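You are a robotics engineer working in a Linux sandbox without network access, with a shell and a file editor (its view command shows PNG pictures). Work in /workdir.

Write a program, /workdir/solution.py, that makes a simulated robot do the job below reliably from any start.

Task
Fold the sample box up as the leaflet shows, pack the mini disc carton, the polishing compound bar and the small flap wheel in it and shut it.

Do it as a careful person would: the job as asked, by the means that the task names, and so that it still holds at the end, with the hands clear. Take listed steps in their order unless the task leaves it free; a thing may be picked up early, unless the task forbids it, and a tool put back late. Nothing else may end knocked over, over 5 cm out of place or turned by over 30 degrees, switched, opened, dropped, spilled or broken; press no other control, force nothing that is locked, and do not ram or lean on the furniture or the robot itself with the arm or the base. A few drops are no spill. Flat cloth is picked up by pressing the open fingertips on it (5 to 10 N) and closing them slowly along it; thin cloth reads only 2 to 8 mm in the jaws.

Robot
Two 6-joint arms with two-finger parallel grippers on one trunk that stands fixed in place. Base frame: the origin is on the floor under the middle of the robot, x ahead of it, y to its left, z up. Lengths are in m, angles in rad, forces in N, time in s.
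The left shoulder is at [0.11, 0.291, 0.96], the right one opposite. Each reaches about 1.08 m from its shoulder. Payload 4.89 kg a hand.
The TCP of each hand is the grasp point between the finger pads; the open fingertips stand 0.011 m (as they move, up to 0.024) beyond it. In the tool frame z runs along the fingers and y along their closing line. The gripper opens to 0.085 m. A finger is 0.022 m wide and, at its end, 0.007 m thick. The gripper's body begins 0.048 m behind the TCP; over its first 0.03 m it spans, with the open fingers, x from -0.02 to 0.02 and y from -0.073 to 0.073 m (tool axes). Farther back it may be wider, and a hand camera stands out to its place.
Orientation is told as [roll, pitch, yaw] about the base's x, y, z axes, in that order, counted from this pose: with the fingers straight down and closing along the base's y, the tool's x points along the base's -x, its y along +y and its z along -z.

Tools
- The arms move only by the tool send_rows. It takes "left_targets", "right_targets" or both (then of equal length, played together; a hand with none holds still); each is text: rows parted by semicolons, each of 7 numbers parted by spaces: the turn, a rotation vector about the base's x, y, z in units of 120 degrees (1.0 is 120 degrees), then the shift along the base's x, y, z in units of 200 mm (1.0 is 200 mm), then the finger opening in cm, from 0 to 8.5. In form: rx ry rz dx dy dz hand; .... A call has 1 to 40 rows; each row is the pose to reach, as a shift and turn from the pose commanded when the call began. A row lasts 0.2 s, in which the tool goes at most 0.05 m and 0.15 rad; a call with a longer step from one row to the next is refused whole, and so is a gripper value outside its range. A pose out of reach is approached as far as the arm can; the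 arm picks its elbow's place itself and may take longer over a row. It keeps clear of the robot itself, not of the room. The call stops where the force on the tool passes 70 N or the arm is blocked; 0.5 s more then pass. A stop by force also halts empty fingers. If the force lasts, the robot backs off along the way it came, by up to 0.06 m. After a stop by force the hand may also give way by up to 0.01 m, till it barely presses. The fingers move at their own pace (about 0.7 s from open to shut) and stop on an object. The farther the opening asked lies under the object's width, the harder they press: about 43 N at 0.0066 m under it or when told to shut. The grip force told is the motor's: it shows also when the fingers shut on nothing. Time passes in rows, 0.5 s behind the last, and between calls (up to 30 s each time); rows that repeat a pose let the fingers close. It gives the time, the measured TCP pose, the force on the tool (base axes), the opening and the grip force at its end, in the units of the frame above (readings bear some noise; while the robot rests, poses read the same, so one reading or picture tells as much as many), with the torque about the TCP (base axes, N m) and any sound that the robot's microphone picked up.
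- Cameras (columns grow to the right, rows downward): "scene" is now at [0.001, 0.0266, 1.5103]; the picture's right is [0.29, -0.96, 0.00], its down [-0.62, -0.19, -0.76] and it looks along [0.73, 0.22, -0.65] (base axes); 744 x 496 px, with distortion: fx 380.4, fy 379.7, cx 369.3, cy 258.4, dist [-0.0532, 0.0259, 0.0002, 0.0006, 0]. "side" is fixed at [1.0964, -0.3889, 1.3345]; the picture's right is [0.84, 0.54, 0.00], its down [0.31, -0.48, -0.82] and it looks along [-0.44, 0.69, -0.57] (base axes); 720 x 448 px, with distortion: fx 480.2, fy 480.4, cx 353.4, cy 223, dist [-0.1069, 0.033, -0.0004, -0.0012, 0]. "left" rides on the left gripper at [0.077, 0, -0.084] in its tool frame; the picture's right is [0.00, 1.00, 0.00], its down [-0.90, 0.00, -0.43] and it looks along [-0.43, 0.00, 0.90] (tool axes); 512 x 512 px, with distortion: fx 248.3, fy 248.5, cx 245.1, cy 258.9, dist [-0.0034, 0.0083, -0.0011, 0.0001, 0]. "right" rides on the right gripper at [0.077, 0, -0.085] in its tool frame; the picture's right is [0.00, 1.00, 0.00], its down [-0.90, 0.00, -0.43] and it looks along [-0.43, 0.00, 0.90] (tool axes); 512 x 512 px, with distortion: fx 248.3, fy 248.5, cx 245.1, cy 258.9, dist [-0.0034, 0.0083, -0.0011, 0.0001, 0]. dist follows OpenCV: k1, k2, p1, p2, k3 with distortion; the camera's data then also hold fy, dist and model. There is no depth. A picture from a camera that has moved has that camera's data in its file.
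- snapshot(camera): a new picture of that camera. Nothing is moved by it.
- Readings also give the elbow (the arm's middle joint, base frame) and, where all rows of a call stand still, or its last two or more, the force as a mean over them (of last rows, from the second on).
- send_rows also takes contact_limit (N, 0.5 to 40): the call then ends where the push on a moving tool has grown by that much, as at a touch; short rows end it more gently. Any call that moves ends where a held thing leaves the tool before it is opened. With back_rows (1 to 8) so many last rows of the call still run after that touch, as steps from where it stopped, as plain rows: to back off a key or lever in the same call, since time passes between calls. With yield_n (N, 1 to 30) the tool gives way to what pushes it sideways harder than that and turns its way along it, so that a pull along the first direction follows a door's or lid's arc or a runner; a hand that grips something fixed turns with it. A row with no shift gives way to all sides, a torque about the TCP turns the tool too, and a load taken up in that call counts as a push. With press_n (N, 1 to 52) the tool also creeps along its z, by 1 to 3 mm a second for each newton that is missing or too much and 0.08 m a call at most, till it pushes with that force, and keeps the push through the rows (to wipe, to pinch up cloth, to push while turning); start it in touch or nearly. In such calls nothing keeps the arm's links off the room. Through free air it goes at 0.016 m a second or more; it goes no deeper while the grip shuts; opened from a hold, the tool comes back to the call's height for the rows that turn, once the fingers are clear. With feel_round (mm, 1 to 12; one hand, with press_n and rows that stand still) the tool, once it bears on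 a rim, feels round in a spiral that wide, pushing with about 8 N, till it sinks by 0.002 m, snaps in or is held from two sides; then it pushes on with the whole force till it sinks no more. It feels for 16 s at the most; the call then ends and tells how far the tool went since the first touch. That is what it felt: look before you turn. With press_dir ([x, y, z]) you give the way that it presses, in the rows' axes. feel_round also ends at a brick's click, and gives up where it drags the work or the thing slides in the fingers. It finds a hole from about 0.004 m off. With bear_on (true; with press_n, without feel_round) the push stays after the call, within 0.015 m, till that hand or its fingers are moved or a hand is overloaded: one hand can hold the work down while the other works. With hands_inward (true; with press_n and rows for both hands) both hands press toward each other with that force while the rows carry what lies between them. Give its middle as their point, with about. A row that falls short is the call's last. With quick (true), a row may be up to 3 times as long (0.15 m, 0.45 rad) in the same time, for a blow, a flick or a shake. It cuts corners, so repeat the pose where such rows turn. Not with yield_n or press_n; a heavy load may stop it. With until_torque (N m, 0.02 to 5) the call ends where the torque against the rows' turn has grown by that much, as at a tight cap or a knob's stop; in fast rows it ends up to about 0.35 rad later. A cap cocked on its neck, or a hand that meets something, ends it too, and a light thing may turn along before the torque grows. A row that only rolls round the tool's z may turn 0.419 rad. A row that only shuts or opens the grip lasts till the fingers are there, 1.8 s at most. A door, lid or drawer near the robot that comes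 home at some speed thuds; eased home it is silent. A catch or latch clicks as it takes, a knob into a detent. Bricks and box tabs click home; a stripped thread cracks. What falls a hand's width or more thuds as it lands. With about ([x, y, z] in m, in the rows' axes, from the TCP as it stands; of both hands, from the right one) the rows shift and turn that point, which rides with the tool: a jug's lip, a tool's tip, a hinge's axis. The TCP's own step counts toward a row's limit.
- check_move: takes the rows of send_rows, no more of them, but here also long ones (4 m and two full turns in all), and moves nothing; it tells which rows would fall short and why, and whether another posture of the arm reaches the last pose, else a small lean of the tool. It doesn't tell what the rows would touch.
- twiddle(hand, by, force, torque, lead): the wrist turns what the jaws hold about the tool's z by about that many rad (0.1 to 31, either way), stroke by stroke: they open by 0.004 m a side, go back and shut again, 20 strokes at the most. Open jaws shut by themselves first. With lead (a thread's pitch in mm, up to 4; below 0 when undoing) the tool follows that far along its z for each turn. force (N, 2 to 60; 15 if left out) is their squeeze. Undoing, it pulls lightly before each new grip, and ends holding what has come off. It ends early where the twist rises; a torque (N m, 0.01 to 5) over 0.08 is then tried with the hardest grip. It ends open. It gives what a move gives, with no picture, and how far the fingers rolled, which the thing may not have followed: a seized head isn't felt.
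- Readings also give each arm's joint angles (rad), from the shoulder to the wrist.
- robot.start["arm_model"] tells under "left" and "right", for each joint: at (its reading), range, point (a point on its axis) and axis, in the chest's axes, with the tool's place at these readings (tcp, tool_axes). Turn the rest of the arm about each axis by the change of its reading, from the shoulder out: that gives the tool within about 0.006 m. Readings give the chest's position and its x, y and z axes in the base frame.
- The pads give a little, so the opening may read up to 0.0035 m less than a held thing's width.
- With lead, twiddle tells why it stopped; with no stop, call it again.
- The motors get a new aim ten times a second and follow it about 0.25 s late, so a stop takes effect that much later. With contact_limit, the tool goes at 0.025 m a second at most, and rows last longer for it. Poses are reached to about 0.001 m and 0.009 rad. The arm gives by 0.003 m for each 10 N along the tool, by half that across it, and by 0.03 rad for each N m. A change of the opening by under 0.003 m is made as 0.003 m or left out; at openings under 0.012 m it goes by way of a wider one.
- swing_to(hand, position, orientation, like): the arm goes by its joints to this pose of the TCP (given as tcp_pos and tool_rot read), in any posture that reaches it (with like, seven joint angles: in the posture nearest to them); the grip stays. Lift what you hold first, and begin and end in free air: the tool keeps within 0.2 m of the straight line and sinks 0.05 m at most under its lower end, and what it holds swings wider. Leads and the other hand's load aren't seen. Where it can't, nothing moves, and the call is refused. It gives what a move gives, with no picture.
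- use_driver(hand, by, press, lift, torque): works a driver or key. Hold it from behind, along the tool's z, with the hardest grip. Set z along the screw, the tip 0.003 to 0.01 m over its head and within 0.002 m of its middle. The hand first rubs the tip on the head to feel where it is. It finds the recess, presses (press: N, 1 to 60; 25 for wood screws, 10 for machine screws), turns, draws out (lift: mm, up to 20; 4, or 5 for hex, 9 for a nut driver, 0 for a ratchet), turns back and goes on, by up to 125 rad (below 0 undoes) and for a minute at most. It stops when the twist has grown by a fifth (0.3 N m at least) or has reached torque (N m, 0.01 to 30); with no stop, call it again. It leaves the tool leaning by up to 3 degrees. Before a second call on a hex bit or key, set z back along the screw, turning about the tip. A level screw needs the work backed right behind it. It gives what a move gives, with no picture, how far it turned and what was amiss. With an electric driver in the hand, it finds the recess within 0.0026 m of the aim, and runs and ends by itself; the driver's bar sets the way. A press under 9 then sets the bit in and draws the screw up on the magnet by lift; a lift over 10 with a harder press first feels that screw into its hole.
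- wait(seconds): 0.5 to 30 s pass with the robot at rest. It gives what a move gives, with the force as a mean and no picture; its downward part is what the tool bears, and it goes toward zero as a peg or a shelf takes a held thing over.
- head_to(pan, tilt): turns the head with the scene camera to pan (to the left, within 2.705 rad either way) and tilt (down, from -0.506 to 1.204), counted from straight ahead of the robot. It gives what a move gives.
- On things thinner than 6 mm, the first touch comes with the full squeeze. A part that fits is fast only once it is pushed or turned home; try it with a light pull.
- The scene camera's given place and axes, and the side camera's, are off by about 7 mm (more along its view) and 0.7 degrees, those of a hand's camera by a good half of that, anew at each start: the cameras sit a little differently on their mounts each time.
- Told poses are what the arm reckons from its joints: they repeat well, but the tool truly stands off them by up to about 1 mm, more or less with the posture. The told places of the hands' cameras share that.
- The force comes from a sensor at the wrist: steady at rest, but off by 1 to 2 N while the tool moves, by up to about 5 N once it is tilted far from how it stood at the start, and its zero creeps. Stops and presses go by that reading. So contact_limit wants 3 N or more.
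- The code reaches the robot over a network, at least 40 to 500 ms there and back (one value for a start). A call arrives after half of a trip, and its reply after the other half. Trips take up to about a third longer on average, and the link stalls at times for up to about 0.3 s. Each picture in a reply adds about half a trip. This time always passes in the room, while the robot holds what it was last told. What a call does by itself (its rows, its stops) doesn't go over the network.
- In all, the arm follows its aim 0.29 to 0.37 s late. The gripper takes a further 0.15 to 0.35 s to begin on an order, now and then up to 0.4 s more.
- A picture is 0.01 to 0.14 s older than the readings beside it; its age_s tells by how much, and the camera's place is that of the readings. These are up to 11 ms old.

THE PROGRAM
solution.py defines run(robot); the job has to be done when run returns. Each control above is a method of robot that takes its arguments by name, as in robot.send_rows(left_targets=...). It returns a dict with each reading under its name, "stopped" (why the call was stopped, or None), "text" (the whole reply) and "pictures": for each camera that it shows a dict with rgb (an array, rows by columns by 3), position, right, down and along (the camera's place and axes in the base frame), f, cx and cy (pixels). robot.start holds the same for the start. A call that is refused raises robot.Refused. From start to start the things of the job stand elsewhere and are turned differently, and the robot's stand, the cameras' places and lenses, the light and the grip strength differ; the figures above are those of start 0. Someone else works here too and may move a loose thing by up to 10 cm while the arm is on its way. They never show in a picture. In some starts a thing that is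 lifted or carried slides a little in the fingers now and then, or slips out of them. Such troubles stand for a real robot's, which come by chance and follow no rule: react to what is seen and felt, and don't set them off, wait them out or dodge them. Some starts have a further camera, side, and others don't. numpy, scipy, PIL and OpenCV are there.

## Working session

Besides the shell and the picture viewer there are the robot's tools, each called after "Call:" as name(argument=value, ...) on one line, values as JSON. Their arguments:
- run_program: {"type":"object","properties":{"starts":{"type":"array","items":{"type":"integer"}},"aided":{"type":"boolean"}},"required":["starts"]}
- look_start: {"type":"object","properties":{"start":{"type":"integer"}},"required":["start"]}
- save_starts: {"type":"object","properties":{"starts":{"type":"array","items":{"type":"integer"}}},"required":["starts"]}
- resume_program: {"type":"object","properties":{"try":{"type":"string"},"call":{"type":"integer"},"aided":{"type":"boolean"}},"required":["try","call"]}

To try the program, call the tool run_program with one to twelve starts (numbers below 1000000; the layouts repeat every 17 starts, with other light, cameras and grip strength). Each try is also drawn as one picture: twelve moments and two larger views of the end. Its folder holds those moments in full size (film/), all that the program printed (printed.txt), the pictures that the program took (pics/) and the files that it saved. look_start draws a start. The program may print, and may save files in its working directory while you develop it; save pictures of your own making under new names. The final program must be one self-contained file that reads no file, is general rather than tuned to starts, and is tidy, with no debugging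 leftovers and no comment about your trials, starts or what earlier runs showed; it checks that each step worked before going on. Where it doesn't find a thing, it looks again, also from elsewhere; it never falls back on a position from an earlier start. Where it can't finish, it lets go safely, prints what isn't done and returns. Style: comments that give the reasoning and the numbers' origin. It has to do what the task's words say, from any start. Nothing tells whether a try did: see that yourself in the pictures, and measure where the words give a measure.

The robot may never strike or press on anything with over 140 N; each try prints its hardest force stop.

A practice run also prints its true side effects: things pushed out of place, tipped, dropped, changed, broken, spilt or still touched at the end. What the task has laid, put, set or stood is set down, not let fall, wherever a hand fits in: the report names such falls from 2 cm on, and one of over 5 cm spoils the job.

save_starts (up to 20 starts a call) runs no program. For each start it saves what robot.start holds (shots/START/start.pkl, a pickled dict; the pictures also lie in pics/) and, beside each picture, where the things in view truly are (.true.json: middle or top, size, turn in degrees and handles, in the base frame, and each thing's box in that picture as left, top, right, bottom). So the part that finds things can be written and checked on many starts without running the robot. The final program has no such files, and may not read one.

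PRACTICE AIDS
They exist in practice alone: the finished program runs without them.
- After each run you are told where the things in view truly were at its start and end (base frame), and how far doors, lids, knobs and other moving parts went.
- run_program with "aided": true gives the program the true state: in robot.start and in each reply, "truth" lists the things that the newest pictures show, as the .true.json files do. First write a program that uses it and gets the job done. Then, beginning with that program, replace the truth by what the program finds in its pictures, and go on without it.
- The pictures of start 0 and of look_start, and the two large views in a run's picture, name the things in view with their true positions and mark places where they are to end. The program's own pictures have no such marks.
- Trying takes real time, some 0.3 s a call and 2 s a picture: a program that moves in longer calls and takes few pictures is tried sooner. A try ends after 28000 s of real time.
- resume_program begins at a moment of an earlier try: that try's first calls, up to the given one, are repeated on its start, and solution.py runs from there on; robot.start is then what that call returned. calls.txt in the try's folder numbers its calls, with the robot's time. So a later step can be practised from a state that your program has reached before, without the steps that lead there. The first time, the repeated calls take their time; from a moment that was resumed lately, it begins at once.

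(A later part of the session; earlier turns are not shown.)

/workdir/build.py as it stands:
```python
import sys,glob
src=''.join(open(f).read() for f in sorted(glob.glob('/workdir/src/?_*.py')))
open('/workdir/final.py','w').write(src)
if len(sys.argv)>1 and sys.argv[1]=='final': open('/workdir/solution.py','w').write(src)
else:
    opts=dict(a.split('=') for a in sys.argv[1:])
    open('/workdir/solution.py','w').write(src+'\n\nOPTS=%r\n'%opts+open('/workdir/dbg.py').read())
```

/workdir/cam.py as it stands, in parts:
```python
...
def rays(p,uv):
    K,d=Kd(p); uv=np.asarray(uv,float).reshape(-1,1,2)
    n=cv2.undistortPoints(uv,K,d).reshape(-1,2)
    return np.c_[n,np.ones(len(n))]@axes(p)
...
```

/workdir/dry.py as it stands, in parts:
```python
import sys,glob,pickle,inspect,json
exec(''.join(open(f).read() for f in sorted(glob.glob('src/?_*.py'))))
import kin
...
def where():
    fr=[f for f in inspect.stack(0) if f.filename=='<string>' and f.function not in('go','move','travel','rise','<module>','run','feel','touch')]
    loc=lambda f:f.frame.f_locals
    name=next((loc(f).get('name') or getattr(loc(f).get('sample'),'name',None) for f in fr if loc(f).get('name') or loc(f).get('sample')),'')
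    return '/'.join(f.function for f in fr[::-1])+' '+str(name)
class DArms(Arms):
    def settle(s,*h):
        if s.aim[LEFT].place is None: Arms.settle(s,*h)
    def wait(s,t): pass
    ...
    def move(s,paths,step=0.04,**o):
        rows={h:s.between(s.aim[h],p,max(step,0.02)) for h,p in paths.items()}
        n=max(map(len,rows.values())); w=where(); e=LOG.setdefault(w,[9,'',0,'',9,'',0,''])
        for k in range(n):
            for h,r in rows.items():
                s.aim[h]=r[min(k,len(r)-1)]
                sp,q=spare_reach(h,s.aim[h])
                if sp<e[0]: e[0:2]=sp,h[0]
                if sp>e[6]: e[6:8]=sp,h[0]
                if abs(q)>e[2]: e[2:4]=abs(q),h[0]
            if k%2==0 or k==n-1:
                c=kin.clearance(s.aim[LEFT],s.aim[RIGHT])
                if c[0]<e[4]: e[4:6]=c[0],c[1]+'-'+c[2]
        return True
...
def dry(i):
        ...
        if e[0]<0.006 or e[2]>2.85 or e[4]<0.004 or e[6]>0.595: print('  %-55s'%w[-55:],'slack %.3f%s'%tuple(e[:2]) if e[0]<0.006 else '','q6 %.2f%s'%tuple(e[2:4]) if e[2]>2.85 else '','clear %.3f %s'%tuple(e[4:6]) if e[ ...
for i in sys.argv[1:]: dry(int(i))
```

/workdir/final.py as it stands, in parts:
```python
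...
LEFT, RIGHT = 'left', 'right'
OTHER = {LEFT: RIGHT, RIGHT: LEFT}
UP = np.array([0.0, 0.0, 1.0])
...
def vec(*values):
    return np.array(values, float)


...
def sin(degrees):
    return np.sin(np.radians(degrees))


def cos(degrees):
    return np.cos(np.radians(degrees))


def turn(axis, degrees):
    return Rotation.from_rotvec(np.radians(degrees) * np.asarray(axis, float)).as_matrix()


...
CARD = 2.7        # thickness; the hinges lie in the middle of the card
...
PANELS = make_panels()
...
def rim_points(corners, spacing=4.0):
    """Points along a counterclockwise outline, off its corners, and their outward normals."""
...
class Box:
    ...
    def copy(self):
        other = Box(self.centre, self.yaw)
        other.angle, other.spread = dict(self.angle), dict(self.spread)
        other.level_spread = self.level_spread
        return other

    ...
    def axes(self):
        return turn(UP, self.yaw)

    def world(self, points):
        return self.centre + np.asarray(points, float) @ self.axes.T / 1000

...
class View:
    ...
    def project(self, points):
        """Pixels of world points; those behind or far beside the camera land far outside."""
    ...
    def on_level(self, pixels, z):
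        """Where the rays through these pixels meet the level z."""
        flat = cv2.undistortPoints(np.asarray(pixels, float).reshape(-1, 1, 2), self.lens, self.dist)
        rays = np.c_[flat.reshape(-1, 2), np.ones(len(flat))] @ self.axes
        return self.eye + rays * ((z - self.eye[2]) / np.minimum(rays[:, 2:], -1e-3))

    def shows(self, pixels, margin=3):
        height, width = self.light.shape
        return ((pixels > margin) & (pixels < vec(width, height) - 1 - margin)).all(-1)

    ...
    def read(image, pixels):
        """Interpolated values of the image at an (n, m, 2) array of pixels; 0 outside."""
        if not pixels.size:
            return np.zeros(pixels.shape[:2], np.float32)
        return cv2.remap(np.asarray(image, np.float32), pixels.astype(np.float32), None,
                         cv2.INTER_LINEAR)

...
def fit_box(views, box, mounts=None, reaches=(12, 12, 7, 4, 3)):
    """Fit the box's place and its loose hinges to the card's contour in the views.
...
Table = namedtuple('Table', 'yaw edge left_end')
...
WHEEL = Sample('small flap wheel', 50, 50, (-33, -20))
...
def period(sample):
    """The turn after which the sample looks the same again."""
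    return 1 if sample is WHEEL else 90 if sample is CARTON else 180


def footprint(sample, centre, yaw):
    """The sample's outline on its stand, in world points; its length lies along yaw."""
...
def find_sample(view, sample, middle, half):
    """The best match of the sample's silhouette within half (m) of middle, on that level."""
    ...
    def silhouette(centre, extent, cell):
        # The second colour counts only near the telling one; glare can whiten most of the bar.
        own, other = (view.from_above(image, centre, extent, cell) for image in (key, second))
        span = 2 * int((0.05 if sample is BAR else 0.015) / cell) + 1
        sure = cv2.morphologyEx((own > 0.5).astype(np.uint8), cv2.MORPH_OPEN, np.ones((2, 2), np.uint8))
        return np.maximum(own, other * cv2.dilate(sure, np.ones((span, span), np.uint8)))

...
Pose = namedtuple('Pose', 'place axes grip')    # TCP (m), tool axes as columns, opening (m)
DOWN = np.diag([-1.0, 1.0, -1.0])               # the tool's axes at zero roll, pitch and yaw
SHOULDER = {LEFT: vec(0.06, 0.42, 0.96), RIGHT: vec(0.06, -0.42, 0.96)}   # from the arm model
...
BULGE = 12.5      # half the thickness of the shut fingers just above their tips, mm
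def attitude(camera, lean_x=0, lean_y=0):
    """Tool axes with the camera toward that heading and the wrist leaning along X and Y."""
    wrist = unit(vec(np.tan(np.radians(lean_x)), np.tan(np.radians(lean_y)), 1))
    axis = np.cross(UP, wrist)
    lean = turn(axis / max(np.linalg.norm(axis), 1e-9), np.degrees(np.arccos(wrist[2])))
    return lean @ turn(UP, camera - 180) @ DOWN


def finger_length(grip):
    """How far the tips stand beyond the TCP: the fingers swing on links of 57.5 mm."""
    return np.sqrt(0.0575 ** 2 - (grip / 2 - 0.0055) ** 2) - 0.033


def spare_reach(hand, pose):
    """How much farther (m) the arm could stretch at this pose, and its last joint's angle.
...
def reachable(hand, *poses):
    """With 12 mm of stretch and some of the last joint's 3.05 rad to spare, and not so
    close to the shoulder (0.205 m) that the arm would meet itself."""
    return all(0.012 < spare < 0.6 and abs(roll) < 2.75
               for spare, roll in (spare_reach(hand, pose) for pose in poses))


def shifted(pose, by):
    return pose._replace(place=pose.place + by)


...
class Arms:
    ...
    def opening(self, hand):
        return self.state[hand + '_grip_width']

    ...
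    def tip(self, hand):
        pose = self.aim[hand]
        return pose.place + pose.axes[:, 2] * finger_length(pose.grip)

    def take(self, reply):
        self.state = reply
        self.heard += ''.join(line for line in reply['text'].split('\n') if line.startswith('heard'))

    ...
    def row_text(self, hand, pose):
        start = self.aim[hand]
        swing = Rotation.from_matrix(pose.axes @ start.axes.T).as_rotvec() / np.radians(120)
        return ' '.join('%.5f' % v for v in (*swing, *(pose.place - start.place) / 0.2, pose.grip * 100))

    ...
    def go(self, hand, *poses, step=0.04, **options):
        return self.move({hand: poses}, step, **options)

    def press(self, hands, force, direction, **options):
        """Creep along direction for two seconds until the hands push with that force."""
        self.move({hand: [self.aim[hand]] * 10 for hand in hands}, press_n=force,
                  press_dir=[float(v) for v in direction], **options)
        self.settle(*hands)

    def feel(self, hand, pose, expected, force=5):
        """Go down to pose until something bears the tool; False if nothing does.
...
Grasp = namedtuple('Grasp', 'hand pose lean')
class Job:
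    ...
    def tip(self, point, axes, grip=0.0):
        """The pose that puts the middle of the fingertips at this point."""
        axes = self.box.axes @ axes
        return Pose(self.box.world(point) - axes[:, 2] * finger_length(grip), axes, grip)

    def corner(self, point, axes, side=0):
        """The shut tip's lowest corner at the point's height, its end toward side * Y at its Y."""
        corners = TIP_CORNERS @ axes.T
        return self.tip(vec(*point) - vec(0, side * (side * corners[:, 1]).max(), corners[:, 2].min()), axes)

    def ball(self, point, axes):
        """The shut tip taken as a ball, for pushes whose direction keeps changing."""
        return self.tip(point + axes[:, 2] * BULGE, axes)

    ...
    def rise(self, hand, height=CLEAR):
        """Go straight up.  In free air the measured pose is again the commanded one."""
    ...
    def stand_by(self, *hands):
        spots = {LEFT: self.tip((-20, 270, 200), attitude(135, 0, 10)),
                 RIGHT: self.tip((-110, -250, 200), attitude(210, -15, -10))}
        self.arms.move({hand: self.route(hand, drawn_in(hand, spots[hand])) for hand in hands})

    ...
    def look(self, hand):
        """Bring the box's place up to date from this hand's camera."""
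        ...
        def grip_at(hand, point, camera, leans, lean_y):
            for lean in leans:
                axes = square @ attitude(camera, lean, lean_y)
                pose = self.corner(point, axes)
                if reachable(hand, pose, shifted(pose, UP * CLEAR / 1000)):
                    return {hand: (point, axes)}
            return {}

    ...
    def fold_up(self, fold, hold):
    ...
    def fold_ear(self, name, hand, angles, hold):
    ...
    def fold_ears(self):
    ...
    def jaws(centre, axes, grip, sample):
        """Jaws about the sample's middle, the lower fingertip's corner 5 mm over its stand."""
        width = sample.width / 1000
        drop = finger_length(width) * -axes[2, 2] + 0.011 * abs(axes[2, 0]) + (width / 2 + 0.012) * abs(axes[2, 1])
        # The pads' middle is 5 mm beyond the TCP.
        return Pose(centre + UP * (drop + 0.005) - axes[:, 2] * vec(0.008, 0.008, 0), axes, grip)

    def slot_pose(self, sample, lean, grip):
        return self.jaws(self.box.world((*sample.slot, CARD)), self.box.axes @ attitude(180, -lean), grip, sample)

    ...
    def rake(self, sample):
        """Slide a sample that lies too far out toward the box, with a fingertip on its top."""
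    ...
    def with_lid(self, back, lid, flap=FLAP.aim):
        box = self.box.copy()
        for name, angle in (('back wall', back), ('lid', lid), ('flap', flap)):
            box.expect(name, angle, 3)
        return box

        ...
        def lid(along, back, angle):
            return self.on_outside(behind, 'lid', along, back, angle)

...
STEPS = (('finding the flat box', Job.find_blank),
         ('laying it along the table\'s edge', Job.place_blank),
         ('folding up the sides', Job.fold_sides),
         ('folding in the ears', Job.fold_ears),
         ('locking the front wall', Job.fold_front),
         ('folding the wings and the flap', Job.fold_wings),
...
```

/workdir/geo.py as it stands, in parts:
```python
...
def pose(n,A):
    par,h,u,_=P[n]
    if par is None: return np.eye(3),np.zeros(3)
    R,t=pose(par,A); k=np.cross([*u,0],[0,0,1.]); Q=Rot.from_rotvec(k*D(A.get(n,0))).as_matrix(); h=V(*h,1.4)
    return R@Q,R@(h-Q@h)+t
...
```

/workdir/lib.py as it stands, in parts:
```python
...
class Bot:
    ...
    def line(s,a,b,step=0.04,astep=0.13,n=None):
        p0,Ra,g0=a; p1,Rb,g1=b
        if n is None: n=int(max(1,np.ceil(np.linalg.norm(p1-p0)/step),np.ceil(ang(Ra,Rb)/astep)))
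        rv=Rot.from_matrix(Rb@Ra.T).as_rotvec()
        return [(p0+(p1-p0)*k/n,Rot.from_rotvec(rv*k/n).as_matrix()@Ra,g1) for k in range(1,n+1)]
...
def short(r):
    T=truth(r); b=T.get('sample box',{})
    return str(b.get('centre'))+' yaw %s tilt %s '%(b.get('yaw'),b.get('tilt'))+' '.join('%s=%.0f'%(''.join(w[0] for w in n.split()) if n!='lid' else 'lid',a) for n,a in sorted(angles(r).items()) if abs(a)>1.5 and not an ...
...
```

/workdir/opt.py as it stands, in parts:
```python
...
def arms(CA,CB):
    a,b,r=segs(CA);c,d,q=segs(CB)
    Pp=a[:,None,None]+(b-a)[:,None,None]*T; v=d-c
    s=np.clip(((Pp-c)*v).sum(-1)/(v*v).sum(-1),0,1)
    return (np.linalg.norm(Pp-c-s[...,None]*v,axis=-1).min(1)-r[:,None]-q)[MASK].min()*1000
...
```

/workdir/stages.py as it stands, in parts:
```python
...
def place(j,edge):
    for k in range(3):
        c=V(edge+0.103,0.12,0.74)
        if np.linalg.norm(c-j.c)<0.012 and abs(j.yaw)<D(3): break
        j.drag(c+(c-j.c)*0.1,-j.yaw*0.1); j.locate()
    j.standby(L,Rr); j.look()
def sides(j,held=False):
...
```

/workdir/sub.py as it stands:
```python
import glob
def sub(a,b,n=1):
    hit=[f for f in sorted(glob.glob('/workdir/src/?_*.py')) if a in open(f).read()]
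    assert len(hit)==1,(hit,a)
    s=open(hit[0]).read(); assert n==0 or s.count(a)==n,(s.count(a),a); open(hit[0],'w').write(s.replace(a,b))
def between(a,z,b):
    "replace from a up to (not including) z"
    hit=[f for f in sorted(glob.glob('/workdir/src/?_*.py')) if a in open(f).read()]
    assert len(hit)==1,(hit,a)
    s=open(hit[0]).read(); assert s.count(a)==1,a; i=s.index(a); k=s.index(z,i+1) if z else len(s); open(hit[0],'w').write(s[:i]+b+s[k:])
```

```bash
cd /workdir; cat > reg.py <<'E'
import sys,hashlib
src=open('dry.py').read().replace("for i in sys.argv[1:]: dry(int(i))","")
d=sys.argv[1]
src=src.replace("'src/?_*.py'","'%s/?_*.py'"%d)
src=src.replace("n=max(map(len,rows.values()));","[H.update(np.round(np.r_[p.place,p.axes.ravel(),p.grip]*1e6).astype(int).tobytes()) for r in rows.values() for p in r]; H.update(repr((step,o)).encode()); n=max(map(len,rows.values()));")
exec(src)
for i in (0,6,7,10,12):
    H=hashlib.md5(); dry(i); print('HASH',i,H.hexdigest())
E
python3 reg.py keep/src_pre_tidy
cat > tidy1.py <<'E'
from sub import sub,between
sub("""WALL = 51.2       # back hinge to lid hinge
LID = 162.8       # lid hinge to flap hinge
""","")
between("    def on_level(self, pixels, z):","    def shows(self","")
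sub("self.robot, self.state, self.heard = robot, robot.start, ''","self.robot, self.state = robot, robot.start")
sub("""    def take(self, reply):
        self.state = reply
        self.heard += ''.join(line for line in reply['text'].split('\\n') if line.startswith('heard'))

""","")
sub("self.take(self.robot.wait(seconds=seconds))","self.state = self.robot.wait(seconds=seconds)")
between("    def move(self, paths, step=0.04, **options):","    def go(self",'''    def move(self, paths, step=0.04, **options):
        """Take each hand through its poses; False if the move was stopped or fell short."""
        rows = {hand: self.between(self.aim[hand], poses, step) for hand, poses in paths.items()}
        count = max(len(own) for own in rows.values())
        rows = {hand: own + own[-1:] * (count - len(own)) for hand, own in rows.items()}
        for first in range(0, count, MOST_ROWS):
            parts = {hand: own[first:first + MOST_ROWS] for hand, own in rows.items()}
            targets = {hand + '_targets': '; '.join(self.row_text(hand, pose) for pose in part)
                       for hand, part in parts.items()}
            self.state = self.robot.send_rows(**targets, **options)
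            self.aim.update({hand: part[-1] for hand, part in parts.items()})
            if self.state['stopped'] or any('out of reach' in key for key in self.state):
                # After a stop, the rows of both hands count from where they are.
                self.settle(LEFT, RIGHT)
                return False
        return True

''')
sub("BULGE = 12.5      # half the thickness of the shut fingers just above their tips, mm\n",
    "BULGE = 12.5      # half the thickness of the shut fingers just above their tips, mm\nMOST_ROWS = 40    # that one call of send_rows takes\n")
sub("""        return ' '.join('%.5f' % v for v in (*swing, *(pose.place - start.place) / 0.2, pose.grip * 100))
""","""        shift = (pose.place - start.place) / 0.2
        return ' '.join('%.5f' % v for v in (*swing, *shift, pose.grip * 100))
""")
sub("""        self.aim = {hand: Pose(None, None, min(0.085, self.opening(hand))) for hand in (LEFT, RIGHT)}
""","""        self.aim = {hand: Pose(None, None, min(0.085, self.opening(hand))) for hand in OTHER}
""")
# pictures
sub("""    contrast = cv2.morphologyEx(view.light, cv2.MORPH_GRADIENT, np.ones((3, 3), np.uint8))
    contrast = np.maximum(contrast, cv2.morphologyEx(view.warm, cv2.MORPH_GRADIENT, np.ones((3, 3), np.uint8)))
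""","""    contrast = np.maximum(*(cv2.morphologyEx(image, cv2.MORPH_GRADIENT, square(3))
                            for image in (view.light, view.warm)))
""")
sub("""        scores.append((np.where(wrong, -0.7, strength - 0.25) * plain).sum() / (plain.sum() + 0.3 * free.sum()))
""","""        votes = np.where(wrong, -0.7, strength - 0.25) * plain
        scores.append(votes.sum() / (plain.sum() + 0.3 * free.sum()))
""")
E
python3 tidy1.py; grep -n "np.ones((" src/*.py; grep -n "square" src/*.py; awk 'length>100{print FILENAME": "FNR": "length}' src/*.py | wc -l
```

```text
start 0    mini disc ('left', 22, 0)    polishing ('left', 22, -5)    small fla ('right', 22, 0)
  dry/fold_ears/fold_ear/where near back ear                 CRAMP 0.599l
HASH 0 a1013b31e7b5da30d956d53b595bf192
start 6    mini disc ('right', 15, 0)    polishing ('right', 15, 0)    small fla ('right', 15, 0)
HASH 6 51754c3a3fed3b234f83e40e70a902a0
start 7    mini disc ('right', 22, 0)    polishing None    polishing ('left', 15, 0)    small fla None    small fla ('left', 22, 0)
  dry/fold_ears/fold_ear/where near back ear                 CRAMP 0.601l
HASH 7 df15b633fa971d8544aab9808a79ad36
start 10    mini disc ('left', 15, 0)    polishing ('left', 15, 0)    small fla ('left', 22, 0)
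HASH 10 1f0b08a453d89d21002da30adbd61ee2
start 12    mini disc ('right', 15, 0)    polishing ('right', 22, 0)    small fla ('right', 15, 0)
HASH 12 73f5678a3f49fa5fc9689f49b6b443c6
src/b_view.py:219:        pattern = 2.0 * shape.astype(np.float32) - cv2.dilate(shape, np.ones((11, 11), np.uint8))
src/b_view.py:235:    green = cv2.morphologyEx(green, cv2.MORPH_OPEN, np.ones((4, 4), np.uint8))
src/b_view.py:237:    count, labels = cv2.connectedComponents(cv2.dilate(green | card, np.ones((5, 5), np.uint8)))
src/b_view.py:242:    rim = top - cv2.erode(top, np.ones((3, 3), np.uint8))
src/c_items.py:55:        sure = cv2.morphologyEx((own > 0.5).astype(np.uint8), cv2.MORPH_OPEN, np.ones((2, 2), np.uint8))
src/c_items.py:56:        return np.maximum(own, other * cv2.dilate(sure, np.ones((span, span), np.uint8)))
src/c_items.py:68:        seen = cv2.morphologyEx(silhouette(guess, slide + size * cell, cell), cv2.MORPH_CLOSE, np.ones((7, 7)))
src/c_items.py:76:            pattern = 2.0 * shape.astype(np.float32) - cv2.dilate(shape, np.ones((13, 13), np.uint8))
src/b_view.py:186:    contrast = np.maximum(*(cv2.morphologyEx(image, cv2.MORPH_GRADIENT, square(3))
src/e_job.py:83:        square = turn(UP, self.table.yaw)
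src/e_job.py:84:        spots = {hand: Pose(SHOULDER[hand] + square @ vec(0.42, 0.04 if hand == LEFT else 0, 0.03),
src/e_job.py:85:                            square @ DOWN, 0.0) for hand in hands}
src/e_job.py:178:            square = turn(UP, self.table.yaw - self.box.yaw)
src/e_job.py:179:            above = self.tip(vec(0, 75, height) + square @ vec(30, 0, 0), square @ attitude(180))
src/e_job.py:253:        square = turn(UP, self.table.yaw - self.box.yaw)
src/e_job.py:257:                axes = square @ attitude(camera, lean, lean_y)
44
```

```bash
cd /workdir; cat > tidy2.py <<'E'
from sub import sub,between
sub("cv2.MORPH_GRADIENT, square(3))","cv2.MORPH_GRADIENT, block(3))")
sub('''class View:
    """A picture''','''def block(size):
    return np.ones((size, size), np.uint8)


def with_margin(shape, size):
    """A template that rewards a match inside the shape and punishes one in a band around it."""
    return 2.0 * shape.astype(np.float32) - cv2.dilate(shape, block(size))


class View:
    """A picture''')
sub("pattern = 2.0 * shape.astype(np.float32) - cv2.dilate(shape, np.ones((11, 11), np.uint8))","pattern = with_margin(shape, 11)")
sub("np.ones((4, 4), np.uint8)","block(4)")
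sub("np.ones((5, 5), np.uint8)","block(5)")
sub("cv2.erode(top, np.ones((3, 3), np.uint8))","cv2.erode(top, block(3))")
sub("np.ones((2, 2), np.uint8)","block(2)")
sub("np.ones((span, span), np.uint8)","block(span)")
sub("""        seen = cv2.morphologyEx(silhouette(guess, slide + size * cell, cell), cv2.MORPH_CLOSE, np.ones((7, 7)))
""","""        seen = silhouette(guess, slide + size * cell, cell)
        seen = cv2.morphologyEx(seen, cv2.MORPH_CLOSE, block(7))
""")
sub("""            cv2.fillConvexPoly(shape, cv2.convexHull(np.round(cells * 8).astype(np.int32)), 1, shift=3)
            pattern = 2.0 * shape.astype(np.float32) - cv2.dilate(shape, np.ones((13, 13), np.uint8))
            scores = cv2.matchTemplate(seen, pattern, cv2.TM_CCORR) / shape.sum()
""","""            hull = cv2.convexHull(np.round(cells * 8).astype(np.int32))
            cv2.fillConvexPoly(shape, hull, 1, shift=3)
            scores = cv2.matchTemplate(seen, with_margin(shape, 13), cv2.TM_CCORR) / shape.sum()
""")
sub("""    blobs = (cv2.GaussianBlur(coarse, (0, 0), 5) - 1.5 * cv2.GaussianBlur(coarse, (0, 0), 16))[40:-40, 40:-40].copy()
""","""    blobs = cv2.GaussianBlur(coarse, (0, 0), 5) - 1.5 * cv2.GaussianBlur(coarse, (0, 0), 16)
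    blobs = blobs[40:-40, 40:-40].copy()
""")
E
python3 tidy2.py; awk 'length>100{print FILENAME": "FNR": "$0}' src/*.py
```

```text
src/b_view.py: 158:                 columns.append(moved * (np.cross(p - box.world(rot @ panel.hinge + shift), g) @ axis))
src/b_view.py: 225:             ground = view.eye + rays * (box.centre[2] - view.eye[2]) / np.minimum(rays[:, 2:], -0.03)
src/d_arms.py: 96:                           Rotation.from_rotvec(swing * k / count).as_matrix() @ start.axes, end.grip)
src/e_job.py: 14: NEAR_SIDE = Fold('near side', RIGHT, 51.5, (10, 10), ((270, -15, 0), (270, -15, 0)), 5, 12, 162, 90, 85)
src/e_job.py: 16: NEAR_WING = Fold('near wing', RIGHT, 42, (205, 205), ((270, -19, -17), (270, -19, -17)), 8, 10, 167, 97, 91)
src/e_job.py: 47:         return self.tip(vec(*point) - vec(0, side * (side * corners[:, 1]).max(), corners[:, 2].min()), axes)
src/e_job.py: 170:             self.arms.move({hand: [Pose(SHOULDER[hand] * vec(1, 1.4, 1) + vec(0.4, 0, 0.1), DOWN, 0.0)]
src/e_job.py: 194:         grid = np.stack([*np.meshgrid(depth, along), np.full((len(along), len(depth)), self.box.centre[2])], -1)
src/e_job.py: 206:                 self.table = Table(self.table.yaw + skew, x * cos(skew) + y * sin(skew), self.table.left_end)
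src/e_job.py: 265:         grips = {**grip_at(LEFT, (0, 230 if grips else 40, CARD), 150, range(5, -36, -5), 10), **grips}
src/e_job.py: 285:             self.box.centre, self.box.yaw = start.centre + way * k / count, start.yaw + swing * k / count
src/e_job.py: 287:                 paths[hand].append(shifted(self.arms.aim[hand], self.box.world(spots[hand]) - self.arms.tip(hand)))
src/e_job.py: 314:         return panel.hinge + along * fold.spots[phase], panel.outward, attitude(*fold.attitudes[phase])
src/e_job.py: 325:         self.arms.feel(hand, at(width + 8, -depth), self.corner((0, 0, 0), axes).place[2] + 0.0012, force=4)
src/e_job.py: 330:         self.arms.go(hand, *(at(edge - width + (width - a / 25) * cos(a), low + (width - 3 - a / 25) * sin(a))
src/e_job.py: 346:         if self.arms.go(hand, *(at(radius, a) for a in [*np.arange(start + 15, end, 8), end]), step=0.012):
src/e_job.py: 348:             self.arms.go(hand, *(at(radius, a) for a in np.arange(end, 0.5 * end - 5, -10)), step=0.015)
src/e_job.py: 360:             self.overfold(hand, *self.fold_axes(fold, 1)[:2], fold.width, self.fold_axes(fold, 1)[2], 15, over)
src/e_job.py: 401:                 self.arms.go(hand, *(self.ball(at(a), axes) for a in range(over, 65, -10)), step=0.015)
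src/e_job.py: 416:         self.fold_ear('near back ear', LEFT, (180, 4, 10), Hold(RIGHT, (-10, -55, CARD), (165, -18, -25), 25))
src/e_job.py: 418:         self.fold_ear('near front ear', RIGHT, (185, -12, -12), Hold(LEFT, (0, 32, CARD), (180, 0, 26), 35))
src/e_job.py: 467:         path = ((-110, 72), (-95, 63), (-82, 57), (-70, 48), (-60, 37), (-54, 27), (-54, 17), (-58, 9),
src/e_job.py: 468:                 (-63, 5), (-68, 5), (-73, 6), (-78, 7), (-83, 8), (-88, 9), (-92, 9.5), (-96 - extra, 10))
src/f_pack.py: 12:             found = find_sample(view, sample, vec(*found.centre[:2], self.box.centre[2] + CARD / 1000), 0.04)
src/f_pack.py: 39:         drop = finger_length(width) * -axes[2, 2] + 0.011 * abs(axes[2, 0]) + (width / 2 + 0.012) * abs(axes[2, 1])
src/f_pack.py: 44:         return self.jaws(self.box.world((*sample.slot, CARD)), self.box.axes @ attitude(180, -lean), grip, sample)
src/f_pack.py: 53:         others = [footprint(other, *self.seen[other][:2]) for other in self.seen if other is not sample]
src/f_pack.py: 54:         rims = [self.box.world(walls)] + [(foot + np.roll(foot, 1, 0)) / 2 for foot in others] + others
src/f_pack.py: 61:                 pose = self.jaws(found.centre, axes, min(0.085, sample.width / 1000 + 0.022), sample)
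src/f_pack.py: 64:                     room = np.linalg.norm((np.vstack(rims)[:, None] - fingers)[..., :2], axis=2).min()
src/f_pack.py: 81:                 self.arms.go(hand, shifted(self.arms.aim[hand], way), step=0.012, press_n=6, press_dir=[0, 0, -1])
src/f_pack.py: 111:             grasp = grasp._replace(pose=self.jaws(now.centre, turn(UP, swing) @ grasp.pose.axes, grasp.pose.grip, sample))
src/f_pack.py: 131:             return shifted(self.slot_pose(sample, grasp.lean, start.grip), self.box.axes @ vec(x, y, z) / 1000)
src/f_pack.py: 197:             return Pose(self.box.world(point + vec(25, 0, 0)), self.box.axes @ rot @ turn((1, 0, 0), -90) @ DOWN, grip)
src/f_pack.py: 214:         """The left finger brings the lid over; the right one steers the flap inside the front wall."""
src/f_pack.py: 231:         self.arms.go(RIGHT, *(shifted(pinned, self.box.axes @ by / 1000) for by in vec((0, -3, 16), (0, -25, 20))),
src/f_pack.py: 243:             self.arms.go(RIGHT, shifted(self.arms.aim[RIGHT], self.box.axes @ vec(0, -0.016, 0.004)), step=0.004)
src/f_pack.py: 264:             self.box = max((fit_box([view], self.with_lid(*angles)) for angles in ((52, 55), (20, 0), (0, 0))),
src/f_pack.py: 295:             print('Stopped: %s.\nNot done: %s.' % (reason, ', '.join(what for what, _ in STEPS[number:])))
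```

```bash
cd /workdir; cat > tidy3.py <<'E'
from sub import sub,between
sub("""                columns.append(moved * (np.cross(p - box.world(rot @ panel.hinge + shift), g) @ axis))
""","""                lever = p - box.world(rot @ panel.hinge + shift)
                columns.append(moved * (np.cross(lever, g) @ axis))
""")
sub("""            ground = view.eye + rays * (box.centre[2] - view.eye[2]) / np.minimum(rays[:, 2:], -0.03)
            cells = (ground - box.centre)[:, :2] / cell + size
""","""            rays *= (box.centre[2] - view.eye[2]) / np.minimum(rays[:, 2:], -0.03)
            cells = (view.eye + rays - box.centre)[:, :2] / cell + size
""")
sub("""            rows += [Pose(start.place + way * k / count,
                          Rotation.from_rotvec(swing * k / count).as_matrix() @ start.axes, end.grip)
                     for k in range(1, count + 1)]
""","""            for k in range(1, count + 1):
                axes = Rotation.from_rotvec(swing * k / count).as_matrix() @ start.axes
                rows.append(Pose(start.place + way * k / count, axes, end.grip))
""")
sub('''        """Rows through the poses, at most step (m) and 0.13 rad apart."""''',
    '''        """Rows through the poses, at most step (m) and 0.13 rad (of 0.15 allowed) apart."""''')

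between("# A flat panel's fold: who does it","Grasp = namedtuple",'''# A flat panel's fold.  spots and attitudes give, for the lift and for the overfold, the
# place along the hinge and the hand's attitude; they keep the hand off the other hand and
# off the standing panels.  The lift pushes on the panel's edge with push (N), the tip up
# to depth (mm) below the table's top where the edge overhangs.  A crease springs back to
# 0.6 of the angle it was held at, so a panel that is to stand at 90 degrees has to be held
# at 150; over is larger still by what the arm gives.  least is what the next steps need.
Fold = namedtuple('Fold', 'name hand width spots attitudes depth push over aim least')
NEAR_SIDE = Fold('near side', RIGHT, 51.5, (10, 10), ((270, -15, 0), (270, -15, 0)),
                 depth=5, push=12, over=162, aim=90, least=85)
FAR_SIDE = Fold('far side', LEFT, 51.5, (5, 25), ((90, 0, 0), (90, 5, 12)),
                depth=2, push=16, over=158, aim=90, least=85)
# The wings lean in a little, so that they will come down inside the sides.
NEAR_WING = Fold('near wing', RIGHT, 42, (205, 205), ((270, -19, -17), (270, -19, -17)),
                 depth=8, push=10, over=167, aim=97, least=91)
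FAR_WING = Fold('far wing', LEFT, 42, (235, 235), ((90, 0, 0), (90, 5, 12)),
                depth=2, push=16, over=167, aim=98, least=91)
# The flap is left leaning out, so that it will press on the inner wall and hold the lid.
# It is worked 25 mm beyond its middle, which leaves the left arm room before its shoulder.
FLAP = Fold('flap', LEFT, 42.5, (25, 25), ((180, 0, 0), (180, 0, 10)),
            depth=2, push=16, over=122, aim=69, least=58)

# Where the other hand pins the card: it leans away from the fold and from the working hand.
# Friction on the table (0.35) and on the tip (0.6) must together outdo the working push,
# so the force (N) is about twice that push.
Hold = namedtuple('Hold', 'hand point attitude force')
BEHIND_FRONT = Hold(LEFT, (0, 68, CARD), (180, 0, 35), 50)
ON_WALL_TOP = Hold(RIGHT, (0, -91, 45), (270, -15, -32), 25)

''')
sub("""        self.mounts = {LEFT: np.zeros(6), RIGHT: np.zeros(6)}
        self.tints, self.seen = {}, {}
        self.box = self.table = self.held = None
        self.lost = False
""","""        self.mounts = {LEFT: np.zeros(6), RIGHT: np.zeros(6)}    # corrections of the hand cameras
        self.tints = {}       # camera -> the table's colour in its last picture
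        self.seen = {}        # sample -> where it was last found
        self.box = self.table = None
        self.held = None      # the Hold that now pins the card
        self.lost = False     # whether the last picture failed to match the box
""")
sub("""        return self.tip(vec(*point) - vec(0, side * (side * corners[:, 1]).max(), corners[:, 2].min()), axes)
""","""        offset = vec(0, side * (side * corners[:, 1]).max(), corners[:, 2].min())
        return self.tip(vec(*point) - offset, axes)
""")
sub("""            self.arms.move({hand: [Pose(SHOULDER[hand] * vec(1, 1.4, 1) + vec(0.4, 0, 0.1), DOWN, 0.0)]
                            for hand in (LEFT, RIGHT)})
""","""            # The arms may hide the blank, so they are spread before the next look.
            spread = {hand: SHOULDER[hand] * vec(1, 1.4, 1) + vec(0.4, 0, 0.1) for hand in OTHER}
            self.arms.move({hand: [Pose(place, DOWN, 0.0)] for hand, place in spread.items()})
""")
sub("""        grid = np.stack([*np.meshgrid(depth, along), np.full((len(along), len(depth)), self.box.centre[2])], -1)
        pixels = view.project(grid @ axes.T)
""","""        level = np.full((len(along), len(depth)), self.box.centre[2])
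        pixels = view.project(np.stack([*np.meshgrid(depth, along), level], -1) @ axes.T)
""")
sub("""                self.table = Table(self.table.yaw + skew, x * cos(skew) + y * sin(skew), self.table.left_end)
""","""                self.table = self.table._replace(yaw=self.table.yaw + skew,
                                                 edge=x * cos(skew) + y * sin(skew))
""")
sub("""        grips = {**grip_at(LEFT, (0, 230 if grips else 40, CARD), 150, range(5, -36, -5), 10), **grips}
""","""        left_spot = (0, 230, CARD) if grips else (0, 40, CARD)     # on the lid, or in the middle
        grips = {**grip_at(LEFT, left_spot, 150, range(5, -36, -5), 10), **grips}
""")
sub("""            self.box.centre, self.box.yaw = start.centre + way * k / count, start.yaw + swing * k / count
            for hand in grips:
                paths[hand].append(shifted(self.arms.aim[hand], self.box.world(spots[hand]) - self.arms.tip(hand)))
""","""            self.box.centre = start.centre + way * k / count
            self.box.yaw = start.yaw + swing * k / count
            for hand in grips:
                by = self.box.world(spots[hand]) - self.arms.tip(hand)
                paths[hand].append(shifted(self.arms.aim[hand], by))
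""")
between("    def fold_axes(self, fold, phase):","    def fold_up(self, fold, hold):",'''    @staticmethod
    def fold_axes(fold, phase):
        """The point on the hinge at which the finger works, the way out, and the attitude."""
        panel = PANELS[fold.name]
        along = vec(abs(panel.outward[1]), abs(panel.outward[0]), 0)
        hinge = panel.hinge + along * fold.spots[phase]
        return hinge, panel.outward, attitude(*fold.attitudes[phase])

    def lift_edge(self, hand, hinge, outward, axes, width, push, depth=2):
        """Push on a flat panel's edge and carry it up by friction, to 50 degrees.

        The tip stands on the table or, where the panel overhangs it, that much deeper.
        """
        def at(r, z):
            return self.tip(vec(hinge[0], hinge[1], z) + outward * (r + TIP_HALF), axes)

        self.arms.go(hand, at(width + 8, 12))
        on_table = self.corner((0, 0, 0), axes).place[2] + 0.0012
        self.arms.feel(hand, at(width + 8, -depth), on_table, force=4)
        low = self.where(hand)[2]
        self.arms.press([hand], push, -self.box.axes @ outward)
        pressed_in = width - ((self.where(hand) - hinge) @ outward - TIP_HALF)
        # The arc shrinks a little so that the push lasts; done quickly, the edge does not creep.
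        arc = [at((width - a / 25) * cos(a) - pressed_in, low + (width - 3 - a / 25) * sin(a))
               for a in range(10, 51, 10)]
        self.arms.go(hand, *arc)
        top = width * sin(50) + 2
        self.arms.go(hand, at(width * cos(50) + 14, top), at(width + 12, top), step=0.025)
        self.arms.settle(hand)

    def overfold(self, hand, hinge, outward, axes, width, end):
        """Push a raised panel over to the angle end, and hold it there while the crease sets."""
        def at(a, radius=width - 9):
            point = (hinge + (outward * cos(a) + UP * sin(a)) * radius
                     + (outward * sin(a) - UP * cos(a)) * OFF_CARD)
            point[2] = max(point[2], BULGE + 2 + 11 * abs(axes[2, 0]))    # 2 mm over the table
            return self.ball(point, axes)

        self.arms.go(hand, at(15, width + 13))
        if self.arms.go(hand, *(at(a) for a in [*np.arange(30, end, 8), end]), step=0.012):
            self.arms.wait(SETTING)
            # The finger goes back with the panel, so that it does not snap out from under it.
            self.arms.go(hand, *(at(a) for a in np.arange(end, 0.5 * end - 5, -10)), step=0.015)
        self.rise(hand)

''')
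sub("self.lift_edge(hand, hinge, outward, fold.width, axes, fold.push, fold.depth)","self.lift_edge(hand, hinge, outward, axes, fold.width, fold.push, fold.depth)")
sub("self.overfold(hand, *self.fold_axes(fold, 1)[:2], fold.width, self.fold_axes(fold, 1)[2], 15, over)","self.overfold(hand, *self.fold_axes(fold, 1), fold.width, over)")
sub("self.lift_edge(RIGHT, vec(0, -141, 0), vec(0, -1, 0), 53, axes, 14)","self.lift_edge(RIGHT, vec(0, -141, 0), vec(0, -1, 0), axes, width=53, push=14)")
sub("TIP_CORNERS = vec(*((x, y, 0) for x in (-11, 11) for y in (-6.5, 6.5)))   # shut fingers, mm\n",
    "TIP_HALF = 6.5    # half the thickness of the shut fingers at their tips, mm; they are 22 wide\nTIP_CORNERS = vec(*((x, y, 0) for x in (-11, 11) for y in (-TIP_HALF, TIP_HALF)))\n")
sub("INSET = 0.088     # the base's middle this far from the table's edge lets the near panels overhang\n",
    "INSET = 0.088     # the base's middle this far from the table's edge lets the near panels overhang\n"
    "SETTING = 8       # seconds in which a crease that is held bent takes most of its set\n"
    "OFF_CARD = BULGE + 1.9    # from the middle of the pushing tip to the middle of the card, mm\n")
sub("def at(a, gap=BULGE + 1.9):","def at(a, gap=OFF_CARD):")
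sub("""                self.arms.wait(8)
                self.arms.go(hand, *(self.ball(at(a), axes) for a in range(over, 65, -10)), step=0.015)
""","""                self.arms.wait(SETTING)
                back = [self.ball(at(a), axes) for a in range(over, 65, -10)]
                self.arms.go(hand, *back, step=0.015)
""")
sub("""                self.arms.wait(8)
                break
""","""                self.arms.wait(SETTING)
                break
""")
between("    def fold_ears(self):","    # ---- front wall and inner wall",'''    def fold_ears(self):
        hold = Hold(RIGHT, (-24, -5, CARD), (180, -30, -3), 25)
        self.fold_ear('far back ear', LEFT, (150, 0, 10), hold)
        self.fold_ear('far front ear', LEFT, (75, 2, 3), hold)
        self.stand_by(LEFT)
        hold = Hold(RIGHT, (-10, -55, CARD), (165, -18, -25), 25)
        self.fold_ear('near back ear', LEFT, (180, 4, 10), hold)
        self.stand_by(LEFT, RIGHT)
        hold = Hold(LEFT, (0, 32, CARD), (180, 0, 26), 35)
        self.fold_ear('near front ear', RIGHT, (185, -12, -12), hold)

''')
sub("""        path = ((-110, 72), (-95, 63), (-82, 57), (-70, 48), (-60, 37), (-54, 27), (-54, 17), (-58, 9),
                (-63, 5), (-68, 5), (-73, 6), (-78, 7), (-83, 8), (-88, 9), (-92, 9.5), (-96 - extra, 10))
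""","""        path = ((-110, 72), (-95, 63), (-82, 57), (-70, 48), (-60, 37), (-54, 27), (-54, 17),
                (-58, 9), (-63, 5), (-68, 5), (-73, 6), (-78, 7), (-83, 8), (-88, 9), (-92, 9.5),
                (-96 - extra, 10))
""")
sub("""        self.arms.go(RIGHT, at(-208, 40), at(-208, 1.5), at(-192, 1.5), step=0.015)
""","""        # The tip slips under the raised edge, then circles the front hinge 5 mm inside that edge.
        self.arms.go(RIGHT, at(-208, 40), at(-208, 1.5), at(-192, 1.5), step=0.015)
""")
# packing
sub("""            found = find_sample(view, sample, vec(*found.centre[:2], self.box.centre[2] + CARD / 1000), 0.04)
""","""            floor = self.box.centre[2] + CARD / 1000
            found = find_sample(view, sample, vec(*found.centre[:2], floor), 0.04)
""")
sub("""        drop = finger_length(width) * -axes[2, 2] + 0.011 * abs(axes[2, 0]) + (width / 2 + 0.012) * abs(axes[2, 1])
""","""        drop = (finger_length(width) * -axes[2, 2] + 0.011 * abs(axes[2, 0])
                + (width / 2 + 0.012) * abs(axes[2, 1]))
""")
sub("""        return self.jaws(self.box.world((*sample.slot, CARD)), self.box.axes @ attitude(180, -lean), grip, sample)
""","""        axes = self.box.axes @ attitude(180, -lean)
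        return self.jaws(self.box.world((*sample.slot, CARD)), axes, grip, sample)
""")
between("        found, options = self.seen[sample], []","    def rake(self",'''        found, options = self.seen[sample], []
        # The open fingers are to stay 20 mm from the other samples and from the box's walls.
        rims = [self.box.world(rim_points(PANELS['base'].outline * 0.85)[0])]
        for other in (other for other in self.seen if other is not sample):
            foot = footprint(other, *self.seen[other][:2])
            rims += [foot, (foot + np.roll(foot, 1, 0)) / 2]
        rims, grip = np.vstack(rims), min(0.085, sample.width / 1000 + 0.022)
        for hand, lean, tilt in itertools.product((RIGHT, LEFT), (15, 22, 5), (0, -5, 5, -10, 10)):
            drop = self.slot_pose(sample, lean, 0)
            if not reachable(hand, drop, shifted(drop, UP * 0.13)):
                continue
            for camera in found.yaw + np.arange(0, 360, 15 if sample is WHEEL else period(sample)):
                axes = turn(UP, camera - 180) @ turn((1, 0, 0), tilt) @ attitude(180, -lean)
                pose = self.jaws(found.centre, axes, grip, sample)
                if reachable(hand, pose, shifted(pose, UP * 0.13)):
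                    fingers = found.centre + np.outer((-1, 1), axes[:, 1]) * (grip / 2 + 0.006)
                    room = np.linalg.norm((rims[:, None] - fingers)[..., :2], axis=2).min()
                    cost = (4 * abs(tilt) + abs(lean - 15) + 25 * (hand == LEFT)
                            + 8 * abs(spare_reach(hand, pose)[1]) + 1e4 * max(0, 0.02 - room))
                    options.append((cost, Grasp(hand, pose, lean)))
        return min(options, key=lambda option: option[0])[1] if options else None

''')
sub("""                self.arms.go(hand, shifted(self.arms.aim[hand], way), step=0.012, press_n=6, press_dir=[0, 0, -1])
""","""                self.arms.go(hand, shifted(self.arms.aim[hand], way), step=0.012,
                             press_n=6, press_dir=[0, 0, -1])
""")
sub("""            grasp = grasp._replace(pose=self.jaws(now.centre, turn(UP, swing) @ grasp.pose.axes, grasp.pose.grip, sample))
""","""            axes = turn(UP, swing) @ grasp.pose.axes
            grasp = grasp._replace(pose=self.jaws(now.centre, axes, grasp.pose.grip, sample))
""")
sub("""            if np.linalg.norm(shift) > 0.025 or abs(swing) > 12:
""","""            if np.linalg.norm(shift) > 0.025 or abs(swing) > 12:    # someone has moved it
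""")
sub("""            self.arms.go(hand, grasp.pose._replace(grip=sample.width / 1000 - 0.008))
""","""            # Asking for 6.6 mm or more under the width gives the full squeeze.
            self.arms.go(hand, grasp.pose._replace(grip=sample.width / 1000 - 0.008))
""")
sub("""            return shifted(self.slot_pose(sample, grasp.lean, start.grip), self.box.axes @ vec(x, y, z) / 1000)
""","""            pose = self.slot_pose(sample, grasp.lean, start.grip)
            return shifted(pose, self.box.axes @ vec(x, y, z) / 1000)
""")
sub("""        before_box = 30, -170 - sample.slot[1]
""","""        # Carried low, a sample that slips does not fall far.  The walls are 54 mm high.
        before_box = 30, -170 - sample.slot[1]
""")
sub("""            return Pose(self.box.world(point + vec(25, 0, 0)), self.box.axes @ rot @ turn((1, 0, 0), -90) @ DOWN, grip)
""","""            axes = self.box.axes @ rot @ turn((1, 0, 0), -90) @ DOWN
            return Pose(self.box.world(point + vec(FLAP.spots[0], 0, 0)), axes, grip)
""")
sub('''        """The left finger brings the lid over; the right one steers the flap inside the front wall."""''',
    '''        """The left finger brings the lid over; the right one steers the flap inside the wall."""''')
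sub("""        self.arms.go(RIGHT, *(shifted(pinned, self.box.axes @ by / 1000) for by in vec((0, -3, 16), (0, -25, 20))),
                     step=0.01)
""","""        way_out = vec((0, -0.003, 0.016), (0, -0.025, 0.02)) @ self.box.axes.T
        self.arms.go(RIGHT, *(shifted(pinned, by) for by in way_out), step=0.01)
""")
sub("""            self.arms.go(RIGHT, shifted(self.arms.aim[RIGHT], self.box.axes @ vec(0, -0.016, 0.004)), step=0.004)
""","""            away = self.box.axes @ vec(0, -0.016, 0.004)
            self.arms.go(RIGHT, shifted(self.arms.aim[RIGHT], away), step=0.004)
""")
sub("""            self.box = max((fit_box([view], self.with_lid(*angles)) for angles in ((52, 55), (20, 0), (0, 0))),
                           key=lambda fit: fit[1])[0]
""","""            guesses = (self.with_lid(*angles) for angles in ((52, 55), (20, 0), (0, 0)))
            self.box = max((fit_box([view], box) for box in guesses), key=lambda fit: fit[1])[0]
""")
sub("""            print('Stopped: %s.\\nNot done: %s.' % (reason, ', '.join(what for what, _ in STEPS[number:])))
""","""            print('Stopped: %s.' % reason)
            print('Not done: %s.' % ', '.join(what for what, _ in STEPS[number:]))
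""")
E
python3 tidy3.py && python3 reg.py src; awk 'length>100{print FILENAME": "FNR": "$0}' src/*.py
```

```text
start 0    mini disc ('left', 22, 0)    polishing ('left', 22, -5)    small fla ('right', 22, 0)
  dry/fold_ears/fold_ear/where near back ear                 CRAMP 0.599l
HASH 0 a1013b31e7b5da30d956d53b595bf192
start 6    mini disc ('right', 15, 0)    polishing ('right', 15, 0)    small fla ('right', 15, 0)
HASH 6 51754c3a3fed3b234f83e40e70a902a0
start 7    mini disc ('right', 22, 0)    polishing None    polishing ('left', 15, 0)    small fla None    small fla ('left', 22, 0)
  dry/fold_ears/fold_ear/where near back ear                 CRAMP 0.601l
HASH 7 df15b633fa971d8544aab9808a79ad36
start 10    mini disc ('left', 15, 0)    polishing ('left', 15, 0)    small fla ('left', 22, 0)
HASH 10 1f0b08a453d89d21002da30adbd61ee2
start 12    mini disc ('right', 15, 0)    polishing ('right', 22, 0)    small fla ('right', 15, 0)
HASH 12 73f5678a3f49fa5fc9689f49b6b443c6
```

```bash
cd /workdir; python3 build.py final; python3 -c "import ast;ast.parse(open('solution.py').read())"; grep -n -i "truth\|open(\|pickle\|/workdir" solution.py; wc -l solution.py; cp solution.py keep/final_064.py; cp -r src keep/src_064
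```

```text
1509 solution.py
```

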